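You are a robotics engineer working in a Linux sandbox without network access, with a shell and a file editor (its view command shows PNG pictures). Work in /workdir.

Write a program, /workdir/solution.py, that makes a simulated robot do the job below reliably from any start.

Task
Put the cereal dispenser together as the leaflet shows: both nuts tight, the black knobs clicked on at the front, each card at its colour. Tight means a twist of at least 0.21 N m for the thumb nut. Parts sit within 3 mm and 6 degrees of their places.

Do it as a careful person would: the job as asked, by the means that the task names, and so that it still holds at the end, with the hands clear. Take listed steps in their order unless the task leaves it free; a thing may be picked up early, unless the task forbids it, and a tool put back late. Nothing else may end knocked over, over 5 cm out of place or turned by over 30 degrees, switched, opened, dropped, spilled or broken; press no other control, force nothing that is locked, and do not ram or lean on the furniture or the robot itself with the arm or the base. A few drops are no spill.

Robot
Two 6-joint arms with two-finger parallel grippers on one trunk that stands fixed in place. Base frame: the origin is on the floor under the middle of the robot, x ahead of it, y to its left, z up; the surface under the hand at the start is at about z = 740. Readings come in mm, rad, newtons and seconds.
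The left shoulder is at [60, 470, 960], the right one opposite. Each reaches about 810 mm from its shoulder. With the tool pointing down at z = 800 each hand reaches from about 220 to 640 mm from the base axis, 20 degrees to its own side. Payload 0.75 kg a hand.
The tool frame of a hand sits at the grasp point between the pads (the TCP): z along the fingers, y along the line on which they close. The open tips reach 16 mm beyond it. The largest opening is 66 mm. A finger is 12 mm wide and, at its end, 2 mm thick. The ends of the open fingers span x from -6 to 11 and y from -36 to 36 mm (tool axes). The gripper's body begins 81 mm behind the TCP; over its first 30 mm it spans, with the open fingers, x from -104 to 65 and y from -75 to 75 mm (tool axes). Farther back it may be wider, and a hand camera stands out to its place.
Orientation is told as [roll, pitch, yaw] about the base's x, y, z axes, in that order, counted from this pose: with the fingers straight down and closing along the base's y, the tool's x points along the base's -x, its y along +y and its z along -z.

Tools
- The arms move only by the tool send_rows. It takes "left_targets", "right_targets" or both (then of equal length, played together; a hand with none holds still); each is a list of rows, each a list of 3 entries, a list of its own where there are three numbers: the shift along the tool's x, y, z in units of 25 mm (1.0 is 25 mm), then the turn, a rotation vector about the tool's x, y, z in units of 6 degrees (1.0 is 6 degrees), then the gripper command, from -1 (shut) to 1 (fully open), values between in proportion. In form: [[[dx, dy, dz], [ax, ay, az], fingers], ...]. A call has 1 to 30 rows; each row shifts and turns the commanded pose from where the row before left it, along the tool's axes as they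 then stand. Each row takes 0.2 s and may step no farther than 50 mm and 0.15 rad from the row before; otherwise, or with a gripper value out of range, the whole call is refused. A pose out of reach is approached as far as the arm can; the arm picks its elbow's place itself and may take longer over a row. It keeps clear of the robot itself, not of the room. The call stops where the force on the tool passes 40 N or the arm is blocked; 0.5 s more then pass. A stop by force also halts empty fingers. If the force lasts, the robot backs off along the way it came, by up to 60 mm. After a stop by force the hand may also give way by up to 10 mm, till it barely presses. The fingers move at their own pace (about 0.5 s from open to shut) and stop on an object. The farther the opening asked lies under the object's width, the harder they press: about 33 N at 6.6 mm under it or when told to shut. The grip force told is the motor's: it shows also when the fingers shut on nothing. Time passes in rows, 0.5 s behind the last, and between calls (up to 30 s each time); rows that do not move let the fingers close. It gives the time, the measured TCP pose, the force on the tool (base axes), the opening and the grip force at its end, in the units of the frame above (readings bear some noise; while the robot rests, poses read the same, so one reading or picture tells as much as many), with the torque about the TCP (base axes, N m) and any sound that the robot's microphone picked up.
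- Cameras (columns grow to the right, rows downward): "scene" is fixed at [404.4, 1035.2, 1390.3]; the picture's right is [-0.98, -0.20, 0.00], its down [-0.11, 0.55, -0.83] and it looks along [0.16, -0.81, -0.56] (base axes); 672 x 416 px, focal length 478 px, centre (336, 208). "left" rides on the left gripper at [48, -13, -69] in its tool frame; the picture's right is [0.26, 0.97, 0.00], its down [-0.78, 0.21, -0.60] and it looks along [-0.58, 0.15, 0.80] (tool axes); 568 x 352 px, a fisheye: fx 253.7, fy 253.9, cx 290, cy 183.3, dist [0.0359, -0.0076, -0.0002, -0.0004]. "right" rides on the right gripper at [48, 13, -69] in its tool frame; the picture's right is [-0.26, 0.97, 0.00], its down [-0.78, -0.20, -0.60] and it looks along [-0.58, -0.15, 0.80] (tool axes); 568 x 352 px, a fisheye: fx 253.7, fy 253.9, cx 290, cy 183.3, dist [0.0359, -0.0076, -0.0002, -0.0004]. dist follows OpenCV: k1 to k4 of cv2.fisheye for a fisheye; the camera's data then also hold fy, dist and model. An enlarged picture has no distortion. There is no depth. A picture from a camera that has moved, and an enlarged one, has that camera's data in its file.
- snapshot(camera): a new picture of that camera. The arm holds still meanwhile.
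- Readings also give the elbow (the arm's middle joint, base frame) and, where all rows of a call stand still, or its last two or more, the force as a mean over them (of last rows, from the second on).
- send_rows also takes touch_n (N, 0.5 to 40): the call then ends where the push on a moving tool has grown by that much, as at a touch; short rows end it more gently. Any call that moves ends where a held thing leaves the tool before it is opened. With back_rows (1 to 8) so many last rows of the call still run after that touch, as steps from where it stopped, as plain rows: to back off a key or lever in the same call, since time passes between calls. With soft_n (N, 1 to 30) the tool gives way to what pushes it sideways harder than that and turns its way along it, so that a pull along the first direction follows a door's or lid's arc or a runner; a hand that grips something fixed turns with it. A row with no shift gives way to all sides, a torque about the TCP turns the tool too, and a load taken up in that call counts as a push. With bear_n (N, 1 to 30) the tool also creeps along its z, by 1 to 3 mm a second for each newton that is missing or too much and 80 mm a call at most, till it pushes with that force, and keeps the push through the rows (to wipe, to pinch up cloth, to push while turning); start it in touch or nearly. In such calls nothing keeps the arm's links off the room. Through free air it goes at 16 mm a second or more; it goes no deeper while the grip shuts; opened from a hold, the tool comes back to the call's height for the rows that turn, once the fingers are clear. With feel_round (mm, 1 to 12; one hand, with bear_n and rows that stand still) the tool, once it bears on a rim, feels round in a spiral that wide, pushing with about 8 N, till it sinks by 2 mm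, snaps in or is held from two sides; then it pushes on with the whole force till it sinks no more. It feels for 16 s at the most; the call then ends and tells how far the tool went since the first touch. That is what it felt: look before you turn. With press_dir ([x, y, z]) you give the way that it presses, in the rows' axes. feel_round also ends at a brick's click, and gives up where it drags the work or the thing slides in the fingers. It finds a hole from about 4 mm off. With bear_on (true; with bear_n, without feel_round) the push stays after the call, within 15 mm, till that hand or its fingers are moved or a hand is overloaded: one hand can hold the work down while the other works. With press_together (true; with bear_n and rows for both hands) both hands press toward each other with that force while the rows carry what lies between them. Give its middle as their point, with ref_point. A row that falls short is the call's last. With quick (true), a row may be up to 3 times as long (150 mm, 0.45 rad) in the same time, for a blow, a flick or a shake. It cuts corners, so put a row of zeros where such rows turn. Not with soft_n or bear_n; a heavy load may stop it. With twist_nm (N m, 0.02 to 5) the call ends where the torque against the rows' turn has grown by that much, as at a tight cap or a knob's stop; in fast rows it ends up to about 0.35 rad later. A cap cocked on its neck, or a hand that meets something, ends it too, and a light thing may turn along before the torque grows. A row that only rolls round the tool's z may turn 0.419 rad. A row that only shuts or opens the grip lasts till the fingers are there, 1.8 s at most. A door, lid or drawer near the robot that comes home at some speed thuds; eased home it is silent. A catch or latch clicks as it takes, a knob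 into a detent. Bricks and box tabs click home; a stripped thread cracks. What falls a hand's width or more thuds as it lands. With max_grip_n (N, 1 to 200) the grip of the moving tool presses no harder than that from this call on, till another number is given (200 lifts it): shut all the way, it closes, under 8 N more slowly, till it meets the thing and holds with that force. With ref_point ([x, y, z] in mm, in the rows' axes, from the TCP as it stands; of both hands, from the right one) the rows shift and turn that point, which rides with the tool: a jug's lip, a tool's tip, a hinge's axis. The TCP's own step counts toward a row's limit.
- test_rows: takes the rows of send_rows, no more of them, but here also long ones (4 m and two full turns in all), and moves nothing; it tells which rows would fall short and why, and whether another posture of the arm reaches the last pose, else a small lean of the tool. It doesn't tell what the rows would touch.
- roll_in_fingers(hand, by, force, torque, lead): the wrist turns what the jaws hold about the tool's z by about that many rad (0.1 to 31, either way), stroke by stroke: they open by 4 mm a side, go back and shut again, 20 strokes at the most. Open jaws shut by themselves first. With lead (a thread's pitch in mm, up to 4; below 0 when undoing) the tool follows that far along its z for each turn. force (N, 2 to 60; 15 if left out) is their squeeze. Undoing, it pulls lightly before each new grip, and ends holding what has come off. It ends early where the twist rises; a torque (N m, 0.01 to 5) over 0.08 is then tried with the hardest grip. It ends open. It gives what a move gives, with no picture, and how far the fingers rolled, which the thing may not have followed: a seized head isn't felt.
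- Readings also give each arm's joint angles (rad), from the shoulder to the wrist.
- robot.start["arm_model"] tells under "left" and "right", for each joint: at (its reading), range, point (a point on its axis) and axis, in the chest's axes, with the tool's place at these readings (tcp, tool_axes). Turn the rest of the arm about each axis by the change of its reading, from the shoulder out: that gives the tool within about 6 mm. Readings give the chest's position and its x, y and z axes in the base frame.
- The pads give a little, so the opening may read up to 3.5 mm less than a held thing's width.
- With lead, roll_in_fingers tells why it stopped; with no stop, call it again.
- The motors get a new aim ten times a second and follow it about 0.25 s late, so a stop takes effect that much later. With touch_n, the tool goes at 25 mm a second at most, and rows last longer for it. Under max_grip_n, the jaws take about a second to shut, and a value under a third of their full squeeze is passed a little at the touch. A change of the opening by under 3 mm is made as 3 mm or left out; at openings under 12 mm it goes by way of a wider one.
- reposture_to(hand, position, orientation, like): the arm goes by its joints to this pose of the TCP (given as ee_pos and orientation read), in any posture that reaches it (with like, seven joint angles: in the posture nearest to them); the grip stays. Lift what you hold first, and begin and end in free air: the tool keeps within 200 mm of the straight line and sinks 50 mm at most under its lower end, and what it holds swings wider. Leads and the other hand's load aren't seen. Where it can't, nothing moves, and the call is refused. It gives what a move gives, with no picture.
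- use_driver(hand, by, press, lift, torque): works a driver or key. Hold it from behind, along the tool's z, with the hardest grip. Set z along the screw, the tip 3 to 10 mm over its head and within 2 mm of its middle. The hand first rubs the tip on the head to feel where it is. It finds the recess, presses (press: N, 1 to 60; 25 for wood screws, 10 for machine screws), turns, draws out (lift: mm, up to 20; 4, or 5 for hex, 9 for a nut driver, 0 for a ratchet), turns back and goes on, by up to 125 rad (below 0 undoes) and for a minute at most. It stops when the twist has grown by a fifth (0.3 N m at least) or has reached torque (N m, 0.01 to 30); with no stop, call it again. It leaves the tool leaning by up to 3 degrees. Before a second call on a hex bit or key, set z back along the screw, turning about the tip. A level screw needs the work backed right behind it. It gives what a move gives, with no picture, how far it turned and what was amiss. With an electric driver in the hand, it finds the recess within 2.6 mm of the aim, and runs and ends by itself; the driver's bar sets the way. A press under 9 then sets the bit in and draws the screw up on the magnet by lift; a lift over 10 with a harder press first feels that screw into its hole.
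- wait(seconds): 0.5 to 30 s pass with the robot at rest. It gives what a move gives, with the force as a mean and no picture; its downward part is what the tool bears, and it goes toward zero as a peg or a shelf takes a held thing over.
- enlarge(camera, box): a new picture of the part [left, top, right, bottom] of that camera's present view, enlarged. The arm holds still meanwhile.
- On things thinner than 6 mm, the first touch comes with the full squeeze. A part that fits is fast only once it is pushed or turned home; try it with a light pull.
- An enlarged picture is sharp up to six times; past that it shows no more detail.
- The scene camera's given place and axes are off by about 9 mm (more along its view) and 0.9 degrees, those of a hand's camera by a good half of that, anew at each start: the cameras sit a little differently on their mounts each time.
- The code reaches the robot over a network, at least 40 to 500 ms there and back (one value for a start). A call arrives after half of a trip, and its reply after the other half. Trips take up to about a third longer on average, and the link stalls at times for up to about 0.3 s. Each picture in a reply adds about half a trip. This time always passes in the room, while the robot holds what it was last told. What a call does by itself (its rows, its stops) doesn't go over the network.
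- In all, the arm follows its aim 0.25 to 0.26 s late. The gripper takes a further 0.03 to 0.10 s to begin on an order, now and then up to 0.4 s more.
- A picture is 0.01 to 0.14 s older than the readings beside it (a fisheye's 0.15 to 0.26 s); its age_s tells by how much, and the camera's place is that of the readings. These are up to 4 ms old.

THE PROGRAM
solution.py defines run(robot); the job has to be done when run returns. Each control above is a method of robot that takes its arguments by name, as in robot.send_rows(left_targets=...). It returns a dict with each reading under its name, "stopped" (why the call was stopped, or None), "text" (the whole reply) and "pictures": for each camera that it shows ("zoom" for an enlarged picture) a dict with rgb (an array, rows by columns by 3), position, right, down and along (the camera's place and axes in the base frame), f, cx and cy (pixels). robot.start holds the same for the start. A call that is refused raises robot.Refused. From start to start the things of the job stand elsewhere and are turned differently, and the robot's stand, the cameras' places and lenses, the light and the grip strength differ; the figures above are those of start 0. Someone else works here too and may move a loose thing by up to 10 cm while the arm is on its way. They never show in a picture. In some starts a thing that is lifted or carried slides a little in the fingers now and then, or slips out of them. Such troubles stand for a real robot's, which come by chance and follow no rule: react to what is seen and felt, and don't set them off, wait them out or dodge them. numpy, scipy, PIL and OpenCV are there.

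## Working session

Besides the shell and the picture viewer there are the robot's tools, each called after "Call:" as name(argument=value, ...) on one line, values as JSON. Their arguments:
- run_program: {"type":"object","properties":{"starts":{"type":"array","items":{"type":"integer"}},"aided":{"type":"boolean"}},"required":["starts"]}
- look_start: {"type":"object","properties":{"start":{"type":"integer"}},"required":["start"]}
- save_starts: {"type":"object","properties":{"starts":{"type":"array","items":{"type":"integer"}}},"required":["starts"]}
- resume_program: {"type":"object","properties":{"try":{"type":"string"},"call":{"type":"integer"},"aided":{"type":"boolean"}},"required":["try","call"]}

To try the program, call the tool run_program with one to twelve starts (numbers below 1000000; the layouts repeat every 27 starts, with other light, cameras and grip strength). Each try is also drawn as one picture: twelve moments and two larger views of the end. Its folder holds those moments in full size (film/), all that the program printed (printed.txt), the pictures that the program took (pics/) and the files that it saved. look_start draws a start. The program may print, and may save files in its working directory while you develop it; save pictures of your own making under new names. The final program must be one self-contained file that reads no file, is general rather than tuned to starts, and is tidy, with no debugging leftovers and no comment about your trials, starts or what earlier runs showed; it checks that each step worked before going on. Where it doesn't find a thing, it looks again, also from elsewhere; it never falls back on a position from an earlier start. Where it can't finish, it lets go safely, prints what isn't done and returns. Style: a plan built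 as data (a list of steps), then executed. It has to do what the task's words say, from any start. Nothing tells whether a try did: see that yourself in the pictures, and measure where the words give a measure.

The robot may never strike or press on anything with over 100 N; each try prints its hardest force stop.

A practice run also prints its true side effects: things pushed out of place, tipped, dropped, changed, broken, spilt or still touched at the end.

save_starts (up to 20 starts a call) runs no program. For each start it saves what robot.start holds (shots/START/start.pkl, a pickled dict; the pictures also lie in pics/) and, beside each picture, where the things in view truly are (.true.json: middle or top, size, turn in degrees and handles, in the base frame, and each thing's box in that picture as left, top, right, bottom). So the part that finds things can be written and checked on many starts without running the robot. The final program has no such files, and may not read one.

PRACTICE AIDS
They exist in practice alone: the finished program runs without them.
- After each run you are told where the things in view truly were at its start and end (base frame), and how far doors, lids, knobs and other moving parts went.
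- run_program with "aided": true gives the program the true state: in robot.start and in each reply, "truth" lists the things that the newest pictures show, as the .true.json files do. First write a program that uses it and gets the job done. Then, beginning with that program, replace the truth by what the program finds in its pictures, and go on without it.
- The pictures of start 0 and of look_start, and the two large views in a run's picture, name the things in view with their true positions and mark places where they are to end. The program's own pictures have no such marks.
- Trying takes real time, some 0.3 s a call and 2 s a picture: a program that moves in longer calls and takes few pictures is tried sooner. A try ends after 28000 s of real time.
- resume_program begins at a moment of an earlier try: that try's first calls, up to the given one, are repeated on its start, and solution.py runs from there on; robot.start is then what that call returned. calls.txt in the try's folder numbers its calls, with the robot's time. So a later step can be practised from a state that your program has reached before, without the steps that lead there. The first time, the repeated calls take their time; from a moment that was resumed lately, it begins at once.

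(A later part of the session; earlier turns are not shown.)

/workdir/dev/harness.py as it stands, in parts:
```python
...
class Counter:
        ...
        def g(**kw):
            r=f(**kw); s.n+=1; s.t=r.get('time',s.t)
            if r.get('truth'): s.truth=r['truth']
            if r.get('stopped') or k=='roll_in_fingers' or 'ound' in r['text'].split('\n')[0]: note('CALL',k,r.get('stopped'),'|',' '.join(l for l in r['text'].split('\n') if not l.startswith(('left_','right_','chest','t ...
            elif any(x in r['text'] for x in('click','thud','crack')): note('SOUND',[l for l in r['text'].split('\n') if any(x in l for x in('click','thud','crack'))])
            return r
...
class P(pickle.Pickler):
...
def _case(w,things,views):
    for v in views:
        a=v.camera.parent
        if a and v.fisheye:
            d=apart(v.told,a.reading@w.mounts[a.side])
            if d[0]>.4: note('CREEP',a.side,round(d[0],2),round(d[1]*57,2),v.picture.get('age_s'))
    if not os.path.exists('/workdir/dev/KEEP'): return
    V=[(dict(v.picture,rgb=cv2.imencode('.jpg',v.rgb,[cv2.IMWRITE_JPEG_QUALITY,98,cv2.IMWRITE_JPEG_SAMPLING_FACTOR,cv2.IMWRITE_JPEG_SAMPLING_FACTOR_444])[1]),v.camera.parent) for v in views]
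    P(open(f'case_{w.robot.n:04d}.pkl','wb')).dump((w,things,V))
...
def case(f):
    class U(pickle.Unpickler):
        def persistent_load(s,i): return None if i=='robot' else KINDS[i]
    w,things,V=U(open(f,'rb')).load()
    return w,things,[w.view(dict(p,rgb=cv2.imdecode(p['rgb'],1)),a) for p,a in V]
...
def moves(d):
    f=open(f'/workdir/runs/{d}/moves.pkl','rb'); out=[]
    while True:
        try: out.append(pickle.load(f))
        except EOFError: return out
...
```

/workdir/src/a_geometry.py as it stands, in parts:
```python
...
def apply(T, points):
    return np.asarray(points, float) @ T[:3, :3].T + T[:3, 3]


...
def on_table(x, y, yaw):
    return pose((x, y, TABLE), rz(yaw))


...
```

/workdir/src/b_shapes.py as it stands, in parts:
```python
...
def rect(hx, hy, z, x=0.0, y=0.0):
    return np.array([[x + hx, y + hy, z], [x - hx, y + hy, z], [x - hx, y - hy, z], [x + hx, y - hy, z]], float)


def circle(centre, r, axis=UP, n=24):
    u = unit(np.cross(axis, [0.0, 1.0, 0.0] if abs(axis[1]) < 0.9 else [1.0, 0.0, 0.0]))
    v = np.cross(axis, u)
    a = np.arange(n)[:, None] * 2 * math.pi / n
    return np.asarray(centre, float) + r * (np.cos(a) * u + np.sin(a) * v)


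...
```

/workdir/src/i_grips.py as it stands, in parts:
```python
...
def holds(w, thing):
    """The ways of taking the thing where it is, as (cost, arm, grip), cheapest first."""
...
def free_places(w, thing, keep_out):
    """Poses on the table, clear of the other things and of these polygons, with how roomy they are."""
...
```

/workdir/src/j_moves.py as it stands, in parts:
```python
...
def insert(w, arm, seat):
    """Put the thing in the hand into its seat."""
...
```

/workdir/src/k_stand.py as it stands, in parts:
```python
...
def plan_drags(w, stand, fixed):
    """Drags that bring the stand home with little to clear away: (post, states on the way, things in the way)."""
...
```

View /tmp/a.png

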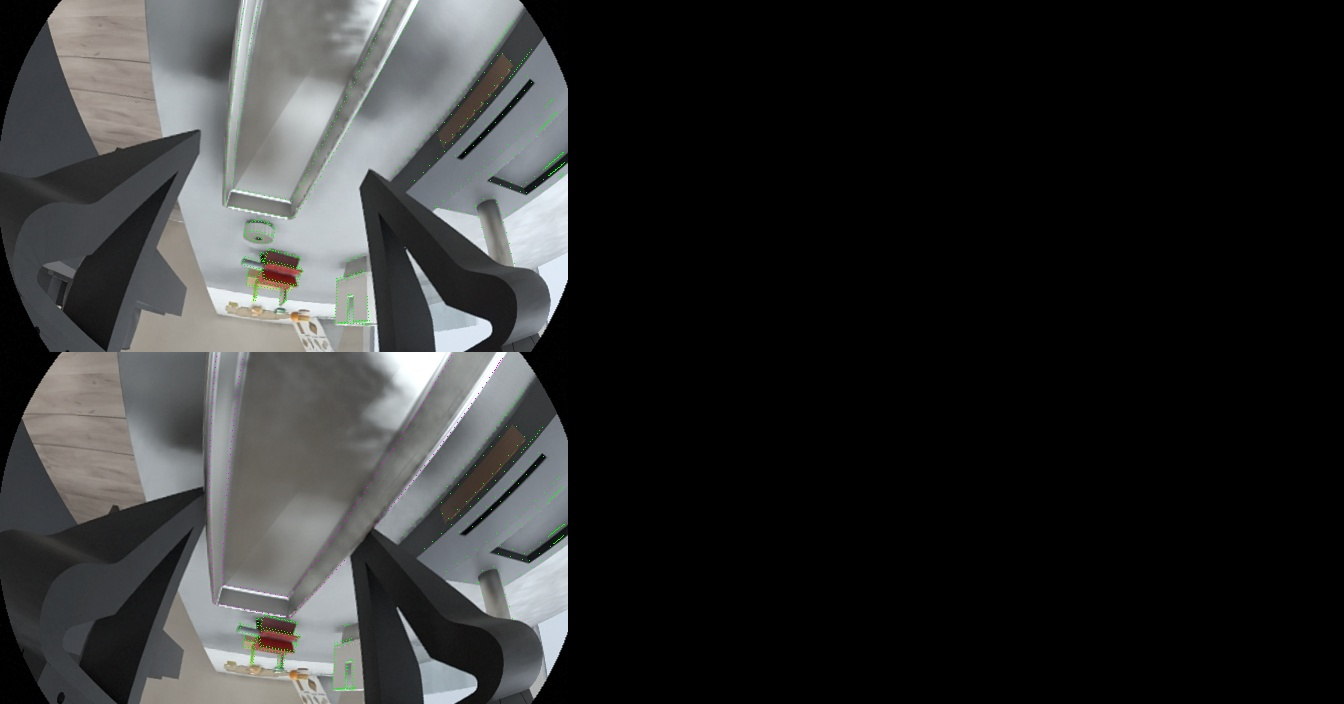

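```bash
cd /workdir/dev; cat > /tmp/d2.py <<'E'
import sys; sys.path.insert(0,"/workdir/dev")
from harness import *
w=case(sorted(glob.glob('/workdir/runs/025_start32/case*'))[-1])[0]
stand=w.of(STAND)[0]; h=min(w.of(HOPPER),key=lambda t:norm(t.T[:2,3]-[529,168]))
drags=plan_drags(w,stand,w.of(LEAFLET)+w.of(RACK))
swept=[apply(on_table(*state), rect(158, 80, 0))[:, :2] for _, path, _ in drags for state in path[1:]]
ways=holds(w,h); print(len(ways),[(round(c,1),a.side,g.tilt) for c,a,g in ways[:5]])
pl=free_places(w,h,swept); print(len(pl)); print(w.table.round())
im=np.full((560,960,3),255,np.uint8); P=lambda p:np.array([480-p[:,1]*.72,560-(p[:,0]-150)*.72]).T.astype(np.int32)
for p in swept: cv2.polylines(im,[P(p)],True,(200,200,255))
for t in w.things: cv2.polylines(im,[P(t.footprint)],True,(0,0,0)); cv2.putText(im,t.kind.name,tuple(P(t.T[None,:2,3])[0]),0,.4,(0,0,0))
cv2.polylines(im,[P(w.table)],True,(0,200,0))
for p in P(pl[:,1:3]): cv2.circle(im,tuple(p),2,(255,0,0),-1)
cv2.imwrite('/tmp/a.png',im)
E
python3 /tmp/d2.py
```

```text
372 [(0.2, 'left', 0), (0.3, 'left', 0), (0.3, 'left', 10), (0.4, 'left', 10), (0.4, 'left', 10)]
420
[[ 738. -483.]
 [ 798.  540.]
 [ 262.  572.]
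 [ 202. -452.]]
```

View /tmp/a.png

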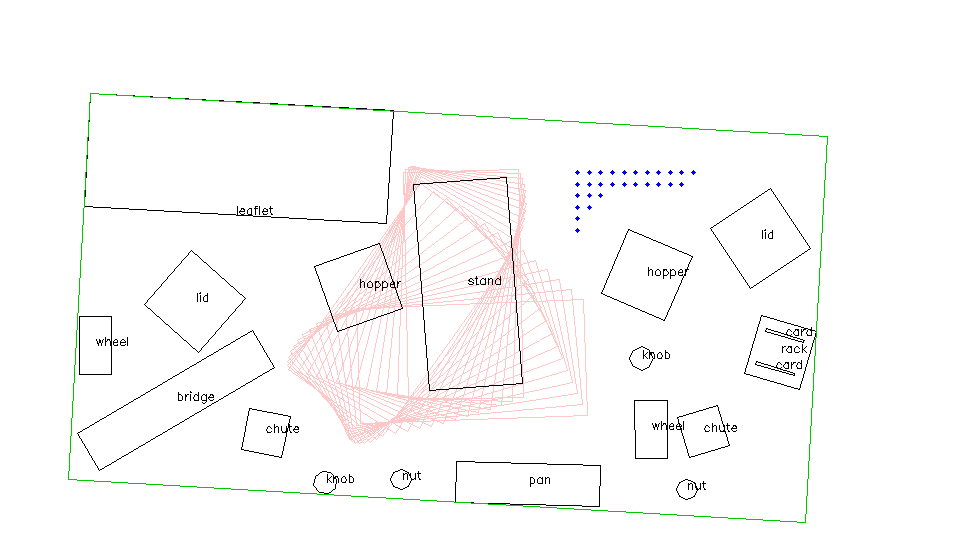

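View /workdir/runs/025_start32/film.png

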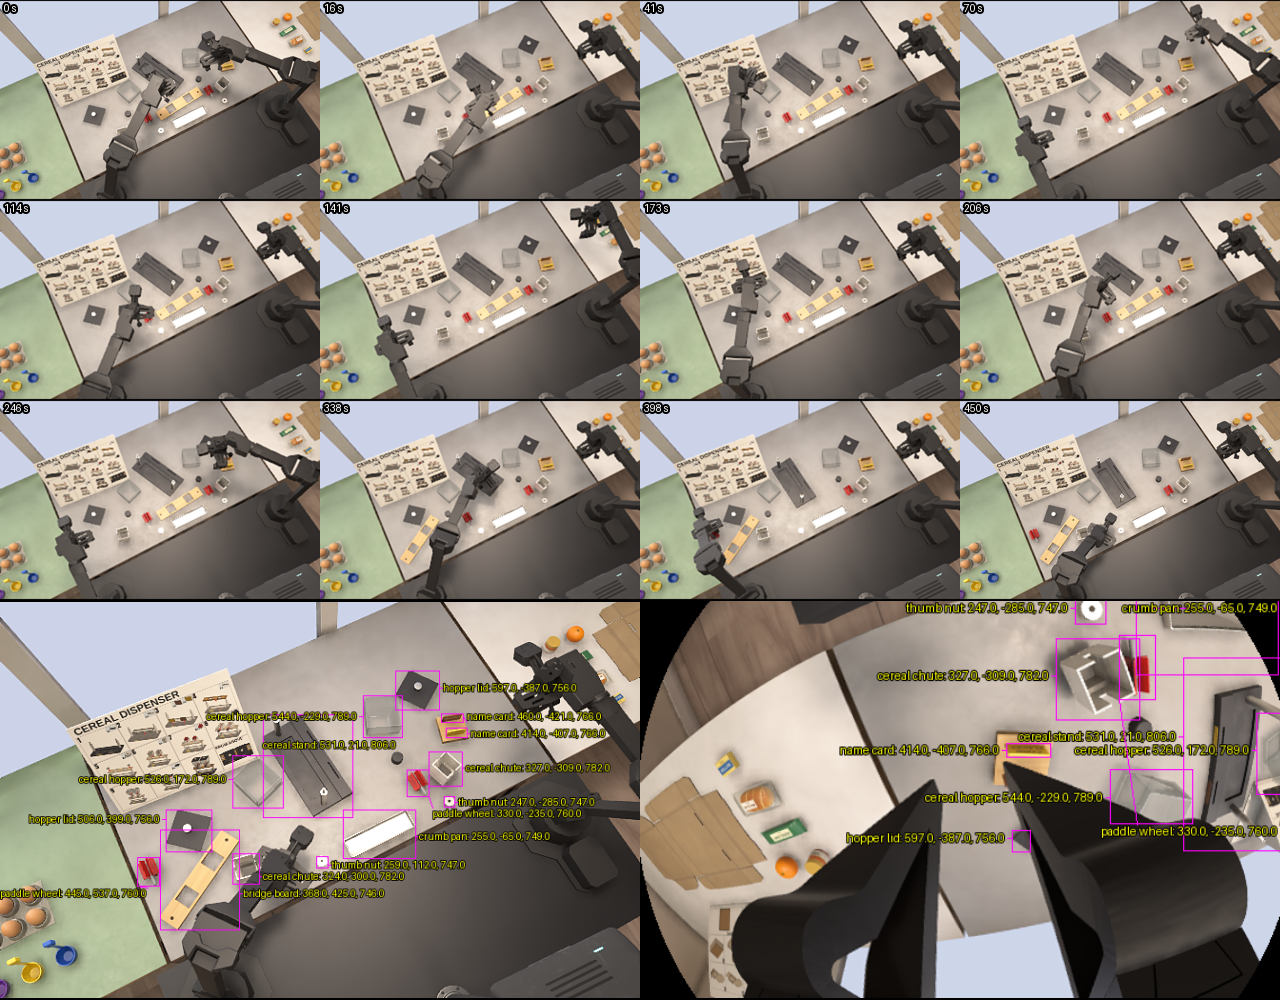

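```bash
cd /workdir; grep -h "CALL" runs/025*/log.txt | sed -E 's/.*CALL //; s/[0-9]+(\.[0-9]+)?/N/g; s/\|.*//' | sort | uniq -c; grep -h "SOUND" runs/025*/log.txt | head; python3 - <<'E'
import sys; sys.path.insert(0,"/workdir/dev")
from harness import *
ms=moves('025_start38')
for i,m in enumerate(ms):
    if m['stopped'] and m['n']<530:
        for k in ms[i:i+4]: print(k['n'],k['by'][-2:],k['rows'],k['q0'].round(3),(1000*(k['q']-k['q0'])).round(),(1000*(k['aim']-k['q'])).round(),k['torque'])
E
for s in 38 28 46; do W=150 dev/lg 025_start$s 'STEP|placed|TROUBLE' | head -22; done;  for s in 38 28 46; do awk '/STEP/{if(n)printf "%s:%d ", s,n; s=$5; n=0} /poised/{n++} END{print ""}' runs/025_start$s/log.txt; done
```

```text
      1 send_rows stopped in row N (left hand): the force on the tool passed its limit at N N (the readings are from after the stop); the commanded pose is now the measured one 
      1 send_rows stopped in row N (left hand): the held thing left the tool; the commanded pose is now the measured one 
    101 send_rows stopped in row N (left hand): the torque grew by the amount asked; the commanded pose is now the measured one 
      5 send_rows stopped in row N (right hand): the held thing left the tool; the commanded pose is now the measured one 
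     65 send_rows stopped in row N (right hand): the torque grew by the amount asked; the commanded pose is now the measured one 
508 ['stroke', 'roll'] 19 [ 0.76  0.67  1.17 -0.06  1.32  2.8 ] [   -4.     6.    -6.    -5.    -3. -5282.] [   3.    7.    1.    1.   12. -318.] [-0.29, -0.16, -0.26]
509 ['tighten', 'grip'] 1 [ 0.75  0.67  1.16 -0.06  1.32 -2.48] [ 0.  0. -0.  0.  3. 21.] [ -0. -28.  -4.  -0.  -3. -21.] [-0.24, -0.21, -0.05]
510 ['take_hold', 'jog'] 3 [ 0.75  0.67  1.16 -0.06  1.32 -2.46] [ 0. -0. -0.  0.  4. 25.] [ -0. -27.  -4.  -0.  -4. -25.] [-0.21, -0.23, -0.05]
511 ['take_hold', 'roll'] 13 [ 0.75  0.67  1.16 -0.06  1.32 -2.44] [   0.   -0.    2.    5.    0. 5246.] [ -0. -27.  -6.  -5.  -4. -10.] [0.11, 0.13, 0.0]
521 ['stroke', 'roll'] 7 [ 0.76  0.67  1.17 -0.06  1.32  2.87] [  1.   0.  -1.   5. -16. -35.] [   -2.    -7.    -3.    -7.    13. -1880.] [-0.37, -0.06, -0.09]
522 ['tighten', 'grip'] 1 [ 0.76  0.67  1.17 -0.05  1.31  2.83] [ 1. -0.  0. -3. 14. 12.] [ -1. -28.  -4.   3. -14. -12.] [-0.02, 0.04, -0.05]
523 ['take_hold', 'jog'] 3 [ 0.76  0.67  1.17 -0.06  1.32  2.85] [-1. -0. -0. -1. 10. 14.] [  1. -27.  -4.   1. -10. -14.] [-0.26, -0.16, -0.02]
524 ['take_hold', 'roll'] 1 [ 0.76  0.67  1.17 -0.06  1.33  2.86] [  0.   0.  -0.  -0.   2. -42.] [  1. -28.  -3.   1. -12. -17.] [-0.15, -0.13, 0.02]
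529 ['stroke', 'roll'] 4 [ 0.76  0.67  1.17 -0.06  1.33  2.84] [  1.   0.   0.   1. -10. -21.] [  -1.   -5.   -4.   -1.   10. -992.] [0.19, 0.2, -0.07]
530 ['tighten', 'grip'] 1 [ 0.76  0.67  1.17 -0.06  1.32  2.81] [-0.  0. -0. -0.  1.  5.] [  0. -28.  -4.   0.  -1.  -5.] [-0.26, -0.2, -0.06]
531 ['take_hold', 'jog'] 3 [ 0.76  0.67  1.17 -0.06  1.33  2.82] [-0. -0.  0.  0.  0.  6.] [  0. -28.  -4.  -0.  -0.  -6.] [-0.22, -0.25, -0.05]
532 ['take_hold', 'roll'] 1 [ 0.76  0.67  1.17 -0.06  1.33  2.83] [  0.   0.   0.   0.   0. -14.] [  0. -28.  -4.  -0.  -0. -12.] [-0.17, -0.12, 0.04]
== 025_start38
[0 0s] STEP 0 finding the parts
[46 90s] STEP 1 stand within reach
[197 379s] STEP 2 crumb pan in its recess
[230 430s] placed pan [-0.98 0.34 0.21 0.25 -0.02 0.34] [0.65]
[230 430s] STEP 3 telling the cards' colours
[238 443s] STEP 4 left card in its slot
[272 499s] placed card [-0.82 -0.65 0.31 -0.31 -0.28 0.36] [0.68]
[272 499s] STEP 5 right card in its slot
[313 559s] placed card [0.16 -0.44 -0.84 -0.65 0.47 0.16] [0.65]
[313 559s] STEP 6 bridge on the posts
[378 646s] placed bridge [0.25 -0.5 0.02 0. 0.01 -0.12] [0.75]
[378 646s] STEP 7 left thumb nut on its stud
[411 699s] placed nut [-1.03 0.15 0.94 0.23 -0.66 -0.36] [0.59]
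[411 699s] STEP 8 right thumb nut on its stud
[438 738s] placed nut [-1.26 0.54 2.02 -0.99 -0.25 0.84] [0.58]
[438 738s] STEP 9 left thumb nut tight
[592 960s] TROUBLE left thumb nut tight the nut is not tight
[761 1148s] TROUBLE left thumb nut tight the nut is not tight
[786 1176s] TROUBLE left thumb nut tight the nut was not seen on its stud
[798 1191s] TROUBLE left thumb nut tight the nut was not seen on its stud
[808 1203s] TROUBLE left thumb nut tight the nut was not seen on its stud
== 025_start28
[0 0s] STEP 0 finding the parts
[43 87s] STEP 1 stand within reach
[140 270s] STEP 2 crumb pan in its recess
[193 340s] placed pan [-0.54 0.89 0.41 -0.32 -0.26 0.2 ] [0.63]
[193 340s] STEP 3 telling the cards' colours
[201 353s] STEP 4 left card in its slot
[294 477s] placed card [-0.67 -0.22 0.47 -0.66 0.13 0.41] [0.67]
[294 477s] STEP 5 right card in its slot
[326 522s] placed card [-0.26 -0.33 -0.05 -0.67 0.59 0.06] [0.6]
[326 522s] STEP 6 bridge on the posts
[376 593s] placed bridge [-1.22 -0.16 0.24 -0.06 -0.03 -0.07] [0.75]
[376 593s] STEP 7 left thumb nut on its stud
[407 634s] placed nut [-0.44 -0.24 0.85 0.57 -0.97 0.22] [0.58]
[407 634s] STEP 8 right thumb nut on its stud
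[441 680s] placed nut [-1.05 -0. 1.53 -1.01 -0.46 -0.59] [0.62]
[441 680s] STEP 9 left thumb nut tight
[588 896s] TROUBLE left thumb nut tight the nut is not tight
[759 1094s] TROUBLE left thumb nut tight the nut is not tight
[923 1281s] TROUBLE left thumb nut tight the nut is not tight
[1081 1463s] TROUBLE left thumb nut tight the nut is not tight
[1242 1646s] TROUBLE left thumb nut tight the nut is not tight
== 025_start46
[0 0s] STEP 0 finding the parts
[44 87s] STEP 1 stand within reach
[269 512s] STEP 2 crumb pan in its recess
[329 591s] placed pan [0.19 -1.36 0.53 0.34 -0.54 0.01] [0.71]
[329 591s] STEP 3 telling the cards' colours
[337 603s] STEP 4 left card in its slot
[424 721s] placed card [-0.14 -0.33 -0.09 0.03 -0.12 -0.06] [0.69]
[424 721s] STEP 5 right card in its slot
[463 772s] placed card [-0.68 -0.67 -0.21 -0.5 0.22 0.16] [0.61]
[463 772s] STEP 6 bridge on the posts
[503 829s] placed bridge [-0.68 -0.46 -0.18 -0.18 -0.11 0.05] [0.75]
[503 829s] STEP 7 left thumb nut on its stud
[530 867s] placed nut [-1.08 -0.48 1.08 0.67 0.04 -0.89] [0.62]
[530 867s] STEP 8 right thumb nut on its stud
[564 914s] placed nut [-0.94 0.88 2.09 -0.55 -0.8 1.55] [0.6]
[564 914s] STEP 9 left thumb nut tight
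[645 1055s] STEP 10 right thumb nut tight
[793 1270s] TROUBLE right thumb nut tight the nut is not tight
[955 1456s] TROUBLE right thumb nut tight the nut is not tight
[1123 1649s] TROUBLE right thumb nut tight the nut is not tight
[1286 1836s] TROUBLE right thumb nut tight the nut is not tight
2:1 4:1 5:2 6:3 7:1 8:1 
2:2 4:8 5:1 6:2 7:1 8:1 
2:3 4:7 5:2 6:1 7:1 8:1 
```

```bash
cd /workdir && wc -l src/*.py dev/*.py && cat src/a_geometry.py src/b_shapes.py src/c_parts.py
```

```text
   127 src/a_geometry.py
   127 src/b_shapes.py
   213 src/c_parts.py
   258 src/d_vision.py
   313 src/e_arm.py
   176 src/f_world.py
   187 src/g_room.py
   316 src/h_looks.py
   171 src/i_grips.py
   229 src/j_moves.py
   149 src/k_stand.py
    75 src/l_nuts.py
   134 src/n_steps.py
    81 dev/base.py
    33 dev/calib.py
    28 dev/calib2.py
     6 dev/ed.py
    62 dev/fake.py
    17 dev/fing.py
    22 dev/fing2.py
    27 dev/fing3.py
    65 dev/fing4.py
    13 dev/fkfit.py
    86 dev/harness.py
    16 dev/hy.py
     6 dev/hy2.py
    34 dev/lay.py
    30 dev/lib.py
    67 dev/m8.py
    16 dev/m8b.py
    14 dev/m8c.py
    14 dev/m8d.py
    11 dev/meas.py
    59 dev/measure.py
     9 dev/mv1.py
    21 dev/mv2.py
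    77 dev/pmodels.py
    13 dev/q1.py
    11 dev/rect.py
    60 dev/remodel.py
    10 dev/s12.py
    10 dev/show.py
    42 dev/t1.py
    24 dev/t2.py
    75 dev/t3.py
    14 dev/t4.py
    10 dev/t5.py
    21 dev/t6.py
     7 dev/t7.py
     8 dev/v8.py
    14 dev/vf.py
  3608 total
import contextlib
import functools
import itertools
import math
from dataclasses import dataclass

import cv2
import numpy as np
from scipy.spatial import ConvexHull
from scipy.spatial.transform import Rotation

cv2.setNumThreads(1)

# ------------------------------------------------------------------------------------------------
# Geometry. Lengths are in mm, angles in rad, poses are 4 x 4 matrices.
# ------------------------------------------------------------------------------------------------

TABLE = 740.0
DEG = math.pi / 180
UP = np.array([0.0, 0.0, 1.0])
norm = np.linalg.norm


def rx(a):
    c, s = math.cos(a), math.sin(a)
    return np.array([[1, 0, 0], [0, c, -s], [0, s, c]])


def ry(a):
    c, s = math.cos(a), math.sin(a)
    return np.array([[c, 0, s], [0, 1, 0], [-s, 0, c]])


def rz(a):
    c, s = math.cos(a), math.sin(a)
    return np.array([[c, -s, 0], [s, c, 0], [0, 0, 1]])


def rot(vector):
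    return cv2.Rodrigues(np.asarray(vector, float))[0]


def rotvec(R):
    return Rotation.from_matrix(R).as_rotvec()


def pose(p=(0, 0, 0), R=None):
    T = np.eye(4)
    T[:3, 3] = p
    if R is not None:
        T[:3, :3] = R
    return T


def inv(T):
    return pose(-T[:3, :3].T @ T[:3, 3], T[:3, :3].T)


def apply(T, points):
    return np.asarray(points, float) @ T[:3, :3].T + T[:3, 3]


def shifted(T, by):
    return pose(by) @ T


def on_table(x, y, yaw):
    return pose((x, y, TABLE), rz(yaw))


def yaw_of(T):
    return math.atan2(T[1, 0] - T[0, 1], T[0, 0] + T[1, 1])


def wrap(a, period=2 * math.pi):
    return (a + period / 2) % period - period / 2


def unit(v):
    return np.asarray(v, float) / (norm(v) + 1e-12)


def angle_between(a, b):
    return math.acos(min(1.0, max(-1.0, float(unit(a) @ unit(b)))))


def skew(v):
    return np.array([[0, -v[2], v[1]], [v[2], 0, -v[0]], [-v[1], v[0], 0]])


def motion(twist, pivot):
    """The rigid motion that turns by twist[3:] about the pivot and shifts by twist[:3]."""
    R = rot(twist[3:])
    return pose(pivot - R @ pivot + twist[:3], R)


def twist_of(D, pivot):
    return np.r_[apply(D, pivot) - pivot, rotvec(D[:3, :3])]


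def carry(T, pivot):
    """The matrix that takes a small twist in the axes of T to one about the pivot."""
    R = T[:3, :3]
    return np.block([[R, skew(T[:3, 3] - pivot) @ R], [np.zeros((3, 3)), R]])


def spread(T, shift, turn, pivot):
    """Covariance about the pivot for standard deviations (mm, degrees) given in the axes of T."""
    A = carry(T, pivot) * np.r_[np.broadcast_to(shift, 3), np.broadcast_to(turn, 3) * DEG]
    return A @ A.T


def blend(A, B, share):
    D = inv(A) @ B
    return A @ pose(D[:3, 3] * share, rot(rotvec(D[:3, :3]) * share))


def apart(A, B):
    return norm(A[:3, 3] - B[:3, 3]), norm(rotvec(A[:3, :3].T @ B[:3, :3]))


def gap(a, b):
    """How far two convex polygons are apart, at least; negative if they overlap."""
    sides = np.vstack([a - np.roll(a, 1, 0), b - np.roll(b, 1, 0)])
    normals = sides[:, ::-1] * [1, -1] / norm(sides, axis=1, keepdims=True)
    p, q = a @ normals.T, b @ normals.T
    return float(np.maximum(p.min(0) - q.max(0), q.min(0) - p.max(0)).max())
# ------------------------------------------------------------------------------------------------
# Shapes: the edges that a camera sees, and convex solids for hiding and for clearance.
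# ------------------------------------------------------------------------------------------------


def rect(hx, hy, z, x=0.0, y=0.0):
    return np.array([[x + hx, y + hy, z], [x - hx, y + hy, z], [x - hx, y - hy, z], [x + hx, y - hy, z]], float)


def circle(centre, r, axis=UP, n=24):
    u = unit(np.cross(axis, [0.0, 1.0, 0.0] if abs(axis[1]) < 0.9 else [1.0, 0.0, 0.0]))
    v = np.cross(axis, u)
    a = np.arange(n)[:, None] * 2 * math.pi / n
    return np.asarray(centre, float) + r * (np.cos(a) * u + np.sin(a) * v)


class Shape:
    def __init__(self, clear=False):
        self.clear = clear
        self.edges, self.rods, self.hulls = [], [], []
        self.outline = []       # the level edges that it is searched by
        self.marks = []         # the edges that tell which way round it stands

    def line(self, a, b):
        self.edges.append((a, b))

    def loop(self, points, outline=False):
        sides = list(zip(points, np.roll(points, -1, 0)))
        self.edges += sides
        if outline:
            self.outline += sides

    def ring(self, centre, r, axis=UP, outline=False):
        self.loop(circle(centre, r * 1.006, axis), outline)

    def solid(self, *point_sets):
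        self.hulls.append(np.vstack(point_sets))

    def block(self, x0, x1, y0, y1, z0, z1):
        self.solid(list(itertools.product((x0, x1), (y0, y1), (z0, z1))))

    def sides(self, low, high):
        self.edges += list(zip(low, high))

    def rod(self, a, b, r):
        a, b = np.array(a, float), np.array(b, float)
        self.rods.append((a, b, r))
        self.solid(circle(a, r, unit(b - a), 10), circle(b, r, unit(b - a), 10))

    def frame(self, hx, hy, holes, z0, z1, y=0.0):
        """A plate with a row of holes (x, half length, y, half width) through it."""
        ends = [-hx] + [e for h in holes for e in (h[0] - h[1], h[0] + h[1])] + [hx]
        for x0, x1 in zip(ends[::2], ends[1::2]):
            self.block(x0, x1, y - hy, y + hy, z0, z1)
        self.block(-hx, hx, y - hy, holes[0][2] - holes[0][3], z0, z1)
        self.block(-hx, hx, holes[0][2] + holes[0][3], y + hy, z0, z1)

    def segments(self, eye):
        """All edges as (n, 2, 3), with the outlines of the rods as seen from the eye."""
        found = list(self.edges)
        for a, b, r in self.rods:
            axis = unit(b - a)
            out = eye - a - axis * ((eye - a) @ axis)
            c = min(0.999, r / (norm(out) + 1e-9))
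            for s in (-1, 1):
                offset = r * (c * unit(out) + s * math.sqrt(1 - c * c) * np.cross(axis, unit(out)))
                found.append((a + offset, b + offset))
        return np.array(found, float).reshape(-1, 2, 3)

    def planes(self):
        """(solids, faces, 4): a point is inside a solid where all of n . x + d are negative."""
        faces = [np.unique(ConvexHull(h).equations.round(4), axis=0) for h in self.hulls]
        most = max(len(f) for f in faces)
        return np.array([np.vstack([f] + [f[:1]] * (most - len(f))) for f in faces], np.float32)

    def bounds(self):
        corners = np.vstack(self.hulls or self.edges)
        return corners.min(0), corners.max(0)

    def middle(self):
        return sum(self.bounds) / 2

    def radius(self):
        return norm(self.bounds[1] - self.middle)

    def hides(self, eye, points, margin):
        """Which points lie behind or in a solid that is grown by the margin."""
        planes = self.planes
        rays = points - eye
        length = norm(rays, axis=1)
        along = np.clip(rays @ (self.middle - eye) / length ** 2, 0, 1)
        near = norm(eye + rays * along[:, None] - self.middle, axis=1) < self.radius + abs(margin)
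        hidden = np.zeros(len(points), bool)
        if near.any():
            start = (planes[..., :3] @ eye + planes[..., 3] - margin).astype(np.float32)[..., None]
            rate = planes[..., :3] @ rays[near].T.astype(np.float32) + np.float32(1e-9)
            cross = -start / rate
            enter = np.where(rate < 0, cross, 0).max(1)
            leave = np.where(rate > 0, cross, 1).min(1)
            hidden[near] = ((enter < leave) & (enter < 1) & (leave > 0)).any(0)
        return hidden

    def distance(self, points):
        """A lower bound of each point's distance from the solids, negative inside."""
        planes = self.planes
        return (planes[..., :3] @ points.T.astype(np.float32) + planes[..., 3:]).max(1).min(0)

    @functools.lru_cache(None)
    def skin(self, spacing):
        """Points spread over the faces of the solids."""
        points = []
        for hull in self.hulls:
            for corners in hull[ConvexHull(hull).simplices]:
                n = math.ceil(norm(corners - np.roll(corners, 1, 0), axis=1).max() / spacing)
                points.append([(i, j, n - i - j) for i in range(n + 1) for j in range(n + 1 - i)] @ corners / n)
        points = np.vstack(points)
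        return np.vstack(self.hulls + [points[np.unique((points / spacing).round(), axis=0, return_index=True)[1]]])

    def marks_alone(self):
        alone = Shape()
        alone.edges, alone.hulls = self.marks, self.hulls
        return alone
# ------------------------------------------------------------------------------------------------
# The kit. Each part's frame lies under its middle as it rests on the table; -y is its front.
# ------------------------------------------------------------------------------------------------

STATION, POST, AXIS = 58.0, 125.2, 20.0     # the stand's two stations and posts, and their y
POST_TOP, STUD_TOP, SLOT = 105.0, 132.8, -54.0
BRIDGE_TOP = POST_TOP + 12
CHUTE_FOOT = BRIDGE_TOP - 24
THREAD, PITCH = 7.5, 1.25       # how far over the bridge a nut meets its thread, and what a turn takes it down
PADDLES = 9.35      # the y of the paddles' middle on their wheel
FORWARD = np.array([0.0, 1.0, 0.0])


def stand_shape():
    s = Shape()
    s.loop(rect(143, 64.9, 0))
    s.loop(rect(143, 17.3, 19.8, 0, -47.6))
    s.line((-143, 64.9, 13.8), (143, 64.9, 13.8))
    s.loop(rect(101.4, 29.2, 13.8, 0, AXIS), True)
    s.loop(rect(101.4, 29.2, 6.6, 0, AXIS))
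    s.outline += list(zip(rect(143, 65, 13), np.roll(rect(143, 65, 13), -1, 0)))
    s.block(-143, 143, -64.9, 64.9, 0, 6.6)
    s.frame(143, 64.9, [(0, 101.4, AXIS, 29.2)], 0, 13.8)
    s.block(-143, 143, -64.9, -30.3, 0, 19.8)
    for k in (-1, 1):
        s.line((k * 143, -30.3, 13.8), (k * 143, 64.9, 13.8))
        s.line((k * 143, 64.9, 0), (k * 143, 64.9, 13.8))
        s.line((k * 143, -64.9, 0), (k * 143, -64.9, 19.8))
        s.loop(rect(28.6, 2.3, 19.8, k * STATION, SLOT))
        s.loop(np.array([(k * STATION + x * 28.2, -65.3, z) for x, z in ((-1, 5.4), (1, 5.4), (1, 16.3), (-1, 16.3))]))
        for r, low, high, top in ((8.9, 13.8, POST_TOP, 8.9), (3.7, POST_TOP, STUD_TOP, 3.0)):
            s.rod((k * POST, AXIS, low), (k * POST, AXIS, high), r)
            s.ring((k * POST, AXIS, high), top)
        s.ring((k * POST, AXIS, 13.8), 8.9)
    return s


def pan_shape():
    s = Shape()
    s.loop(rect(99.5, 27.6, 17.7), True)
    s.loop(rect(99.7, 28, 1.8))
    s.loop(rect(97.2, 24.8, 3.3))
    s.frame(99.8, 28, [(0, 98.5, 0, 26.5)], 0.5, 17.4)
    return s


def bridge_shape():
    s = Shape()
    for half, x in (((141, 29.5), 0), ((23, 23), -STATION), ((23, 23), STATION)):
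        low, high = rect(*half, 0.3, x), rect(*half, 11.7, x)
        s.loop(high, True)
        s.loop(low)
        s.sides(low, high)
    for k in (-1, 1):
        s.ring((k * POST, 0, 11.7), 4.3)
    s.frame(141, 29.5, [(k * STATION, 23, 0, 23) for k in (-1, 1)], 0.3, 11.7)
    return s


def box_shape(hx, hy, height):
    s = Shape()
    low, high = rect(hx, hy, 0), rect(hx, hy, height)
    s.loop(high, True)
    s.loop(low)
    s.sides(low, high)
    s.solid(low, high)
    return s


def full_rack_shape():
    s = box_shape(40, 42, 16)
    for k in (-1, 1):
        low, high = rect(28, 2, 16, 0, k * 24), rect(28, 2, 47, 0, k * 24)
        s.loop(high, True)
        s.loop(low)
        s.sides(low, high)
        s.solid(low, high)
    return s


def nut_shape():
    s = Shape()
    for r, low, high in ((8.6, 0, 4.8), (14.05, 4.8, 14.8)):
        s.rod((0, 0, low), (0, 0, high), r)
        s.ring((0, 0, low), r)
    s.ring((0, 0, 14.8), 14.05, outline=True)
    s.ring((0, 0, 14.8), 4.2, outline=True)
    return s


def chute_shape():
    s = Shape()
    for k in (-1, 1):
        for r in (29, 26):
            top = [((k * r, -r, 84), (k * r, r, 84))] + [((m * 5.5, k * r, 84), (m * r, k * r, 84)) for m in (-1, 1)]
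            slot = [((m * 5.5, k * r, 84), (m * 5.5, k * r, 50)) for m in (-1, 1)]
            slot.append(((-5.5, k * r, 50), (5.5, k * r, 50)))
            s.edges += top + slot
            s.outline += top
            s.marks += slot + [((k * r, -4, 84), (k * r, 4, 84))]
        s.block(k * 26, k * 29, -29, 29, 24, 84)
        s.block(-29, 29, k * 26, k * 29, 24, 50)
        for m in (-1, 1):
            s.block(m * 5.5, m * 29, k * 26, k * 29, 24, 84)
            s.line((m * 5.5, k * 26, 84), (m * 5.5, k * 29, 84))
    s.loop(rect(28.8, 28.8, 24))
    s.loop(rect(29, 29, 27.8))
    s.loop(rect(20.2, 20.2, 0))
    s.sides(rect(29, 29, 24), rect(29, 29, 84))
    s.solid(rect(20.2, 20.2, 0), rect(22.5, 22.5, 12), rect(22.5, 22.5, 24))
    s.block(-29, 29, -29, 29, 24, 28)
    return s


def wheel_shape():
    s = Shape()
    for a, b in ((-40.5, -14.5), (33.2, 40.5)):
        s.rod((0, a, 20), (0, b, 20), 5)
    for y in (-40.5, 40.5):
        s.ring((0, y, 20), 4.6, FORWARD)
    for k in range(6):
        T = pose((0, 0, 20), ry(k * math.pi / 3))
        faces = [apply(T, [(5, -14.5, t), (22.4, -14.5, t), (22.4, 33.2, t), (5, 33.2, t)]) for t in (-1.3, 1.3)]
        for face in faces:
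            s.sides(face[:-1], face[1:])
        s.solid(*faces, apply(T, [(0, -14.5, 0), (0, 33.2, 0)]))
    for k in (-1, 1):
        corners = [(k * 5, -14.5, 20), (k * 22.4, -14.5, 20), (k * 22.4, 33.2, 20), (k * 5, 33.2, 20)]
        s.outline += list(zip(corners, corners[1:]))
        s.outline += [((k * 5, -40, 20), (k * 5, -14.5, 20)), ((k * 11.2, -14.5, 39), (k * 11.2, 33.2, 39))]
        s.marks += [((k * 4.8, -40, 21.5), (k * 4.8, -24, 21.5)), ((k * 3.5, -40.5, 23.5), (0, -40.5, 24.8))]
    return s


def knob_shape():
    s = Shape()
    s.rod((0, 0, 0), (0, 0, 20.5), 16.2)
    s.ring((0, 0, 20.5), 16.2, outline=True)
    s.ring((0, 0, 0), 16.2)
    s.ring((0, 0, 22), 14.9)
    return s


def hopper_shape():
    s = Shape(clear=True)
    for half, z, outline in ((48, 98, True), (45, 98, True), (32.4, 0, True), (26.3, 10, True), (29.3, 10, False)):
        s.loop(rect(half, half, z), outline)
    s.sides(rect(47.2, 47.2, 45), rect(47.2, 47.2, 98))
    s.sides(rect(29.2, 29.2, 11.3), rect(47.2, 47.2, 45))
    s.sides(rect(31.6, 31.6, 0), rect(31.6, 31.6, 11.3))
    s.frame(48, 48, [(0, 45, 0, 45)], 45, 98)
    s.solid(rect(32.4, 32.4, 0), rect(32.4, 32.4, 12), rect(48, 48, 45))
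    return s


def lid_shape():
    s = Shape()
    s.loop(rect(50, 50, 10.9), True)
    s.loop(rect(50, 50, 7.7))
    s.loop(rect(43.5, 43.5, 0))
    s.block(-50, 50, -50, 50, 7.7, 10.9)
    s.block(-43.5, 43.5, -43.5, 43.5, 0, 7.7)
    for r, low, high in ((7.9, 10.9, 18.7), (11.8, 18.7, 31.6)):
        s.rod((0, 0, low), (0, 0, high), r)
        s.ring((0, 0, low), r)
    s.ring((0, 0, 31.6), 11.8, outline=True)
    return s


def leaflet_shape():
    s = Shape()
    low, high = np.array([(-210.4, 0, 2), (210.4, 0, 2)]), np.array([(-210.4, 157, 253), (210.4, 157, 253)])
    s.loop(np.vstack([low, high[::-1]]))
    s.outline += [tuple(low), tuple(high)]
    steps = [low + (high - low) * k / 6 for k in range(7)]
    for a, b in zip(steps, steps[1:]):
        s.solid(a, b, a * [1, 1, 0], b * [1, 1, 0])
    return s


@dataclass(eq=False)
class Kind:
    name: str
    shape: Shape
    period: float       # the turn about its upright after which it looks the same; 0 if it is round
    count: int
    plain: float = 1.0  # how plainly its edges show

    def variants(self, T):
        """The poses that the thing can't be told apart in."""
        turns = round(2 * math.pi / self.period) if self.period else 1
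        return [T @ pose(R=rz(k * self.period)) for k in range(turns)]

    def footprint(self, T):
        (x0, y0, _), (x1, y1, _) = self.shape.bounds
        corners = circle((0, 0, 0), x1, n=8) if not self.period else [(x0, y0, 0), (x1, y0, 0), (x1, y1, 0), (x0, y1, 0)]
        return apply(T, corners)[:, :2]


STAND = Kind("stand", stand_shape(), 2 * math.pi, 1)
BRIDGE = Kind("bridge", bridge_shape(), math.pi, 1)
PAN = Kind("pan", pan_shape(), math.pi, 1)
FULL_RACK = Kind("rack", full_rack_shape(), math.pi, 1)
RACK = Kind("rack", box_shape(40, 42, 16), math.pi, 1)
CARD = Kind("card", box_shape(27.9, 1.85, 42), 2 * math.pi, 2)
NUT = Kind("nut", nut_shape(), 0, 2)
CHUTE = Kind("chute", chute_shape(), math.pi, 2)
WHEEL = Kind("wheel", wheel_shape(), 2 * math.pi, 2)
KNOB = Kind("knob", knob_shape(), 0, 2)
HOPPER = Kind("hopper", hopper_shape(), math.pi / 2, 2, 0.65)
LID = Kind("lid", lid_shape(), math.pi / 2, 2)
LEAFLET = Kind("leaflet", leaflet_shape(), 2 * math.pi, 1)
KIT = STAND, BRIDGE, PAN, LID, CHUTE, FULL_RACK, WHEEL, HOPPER, KNOB, NUT
```

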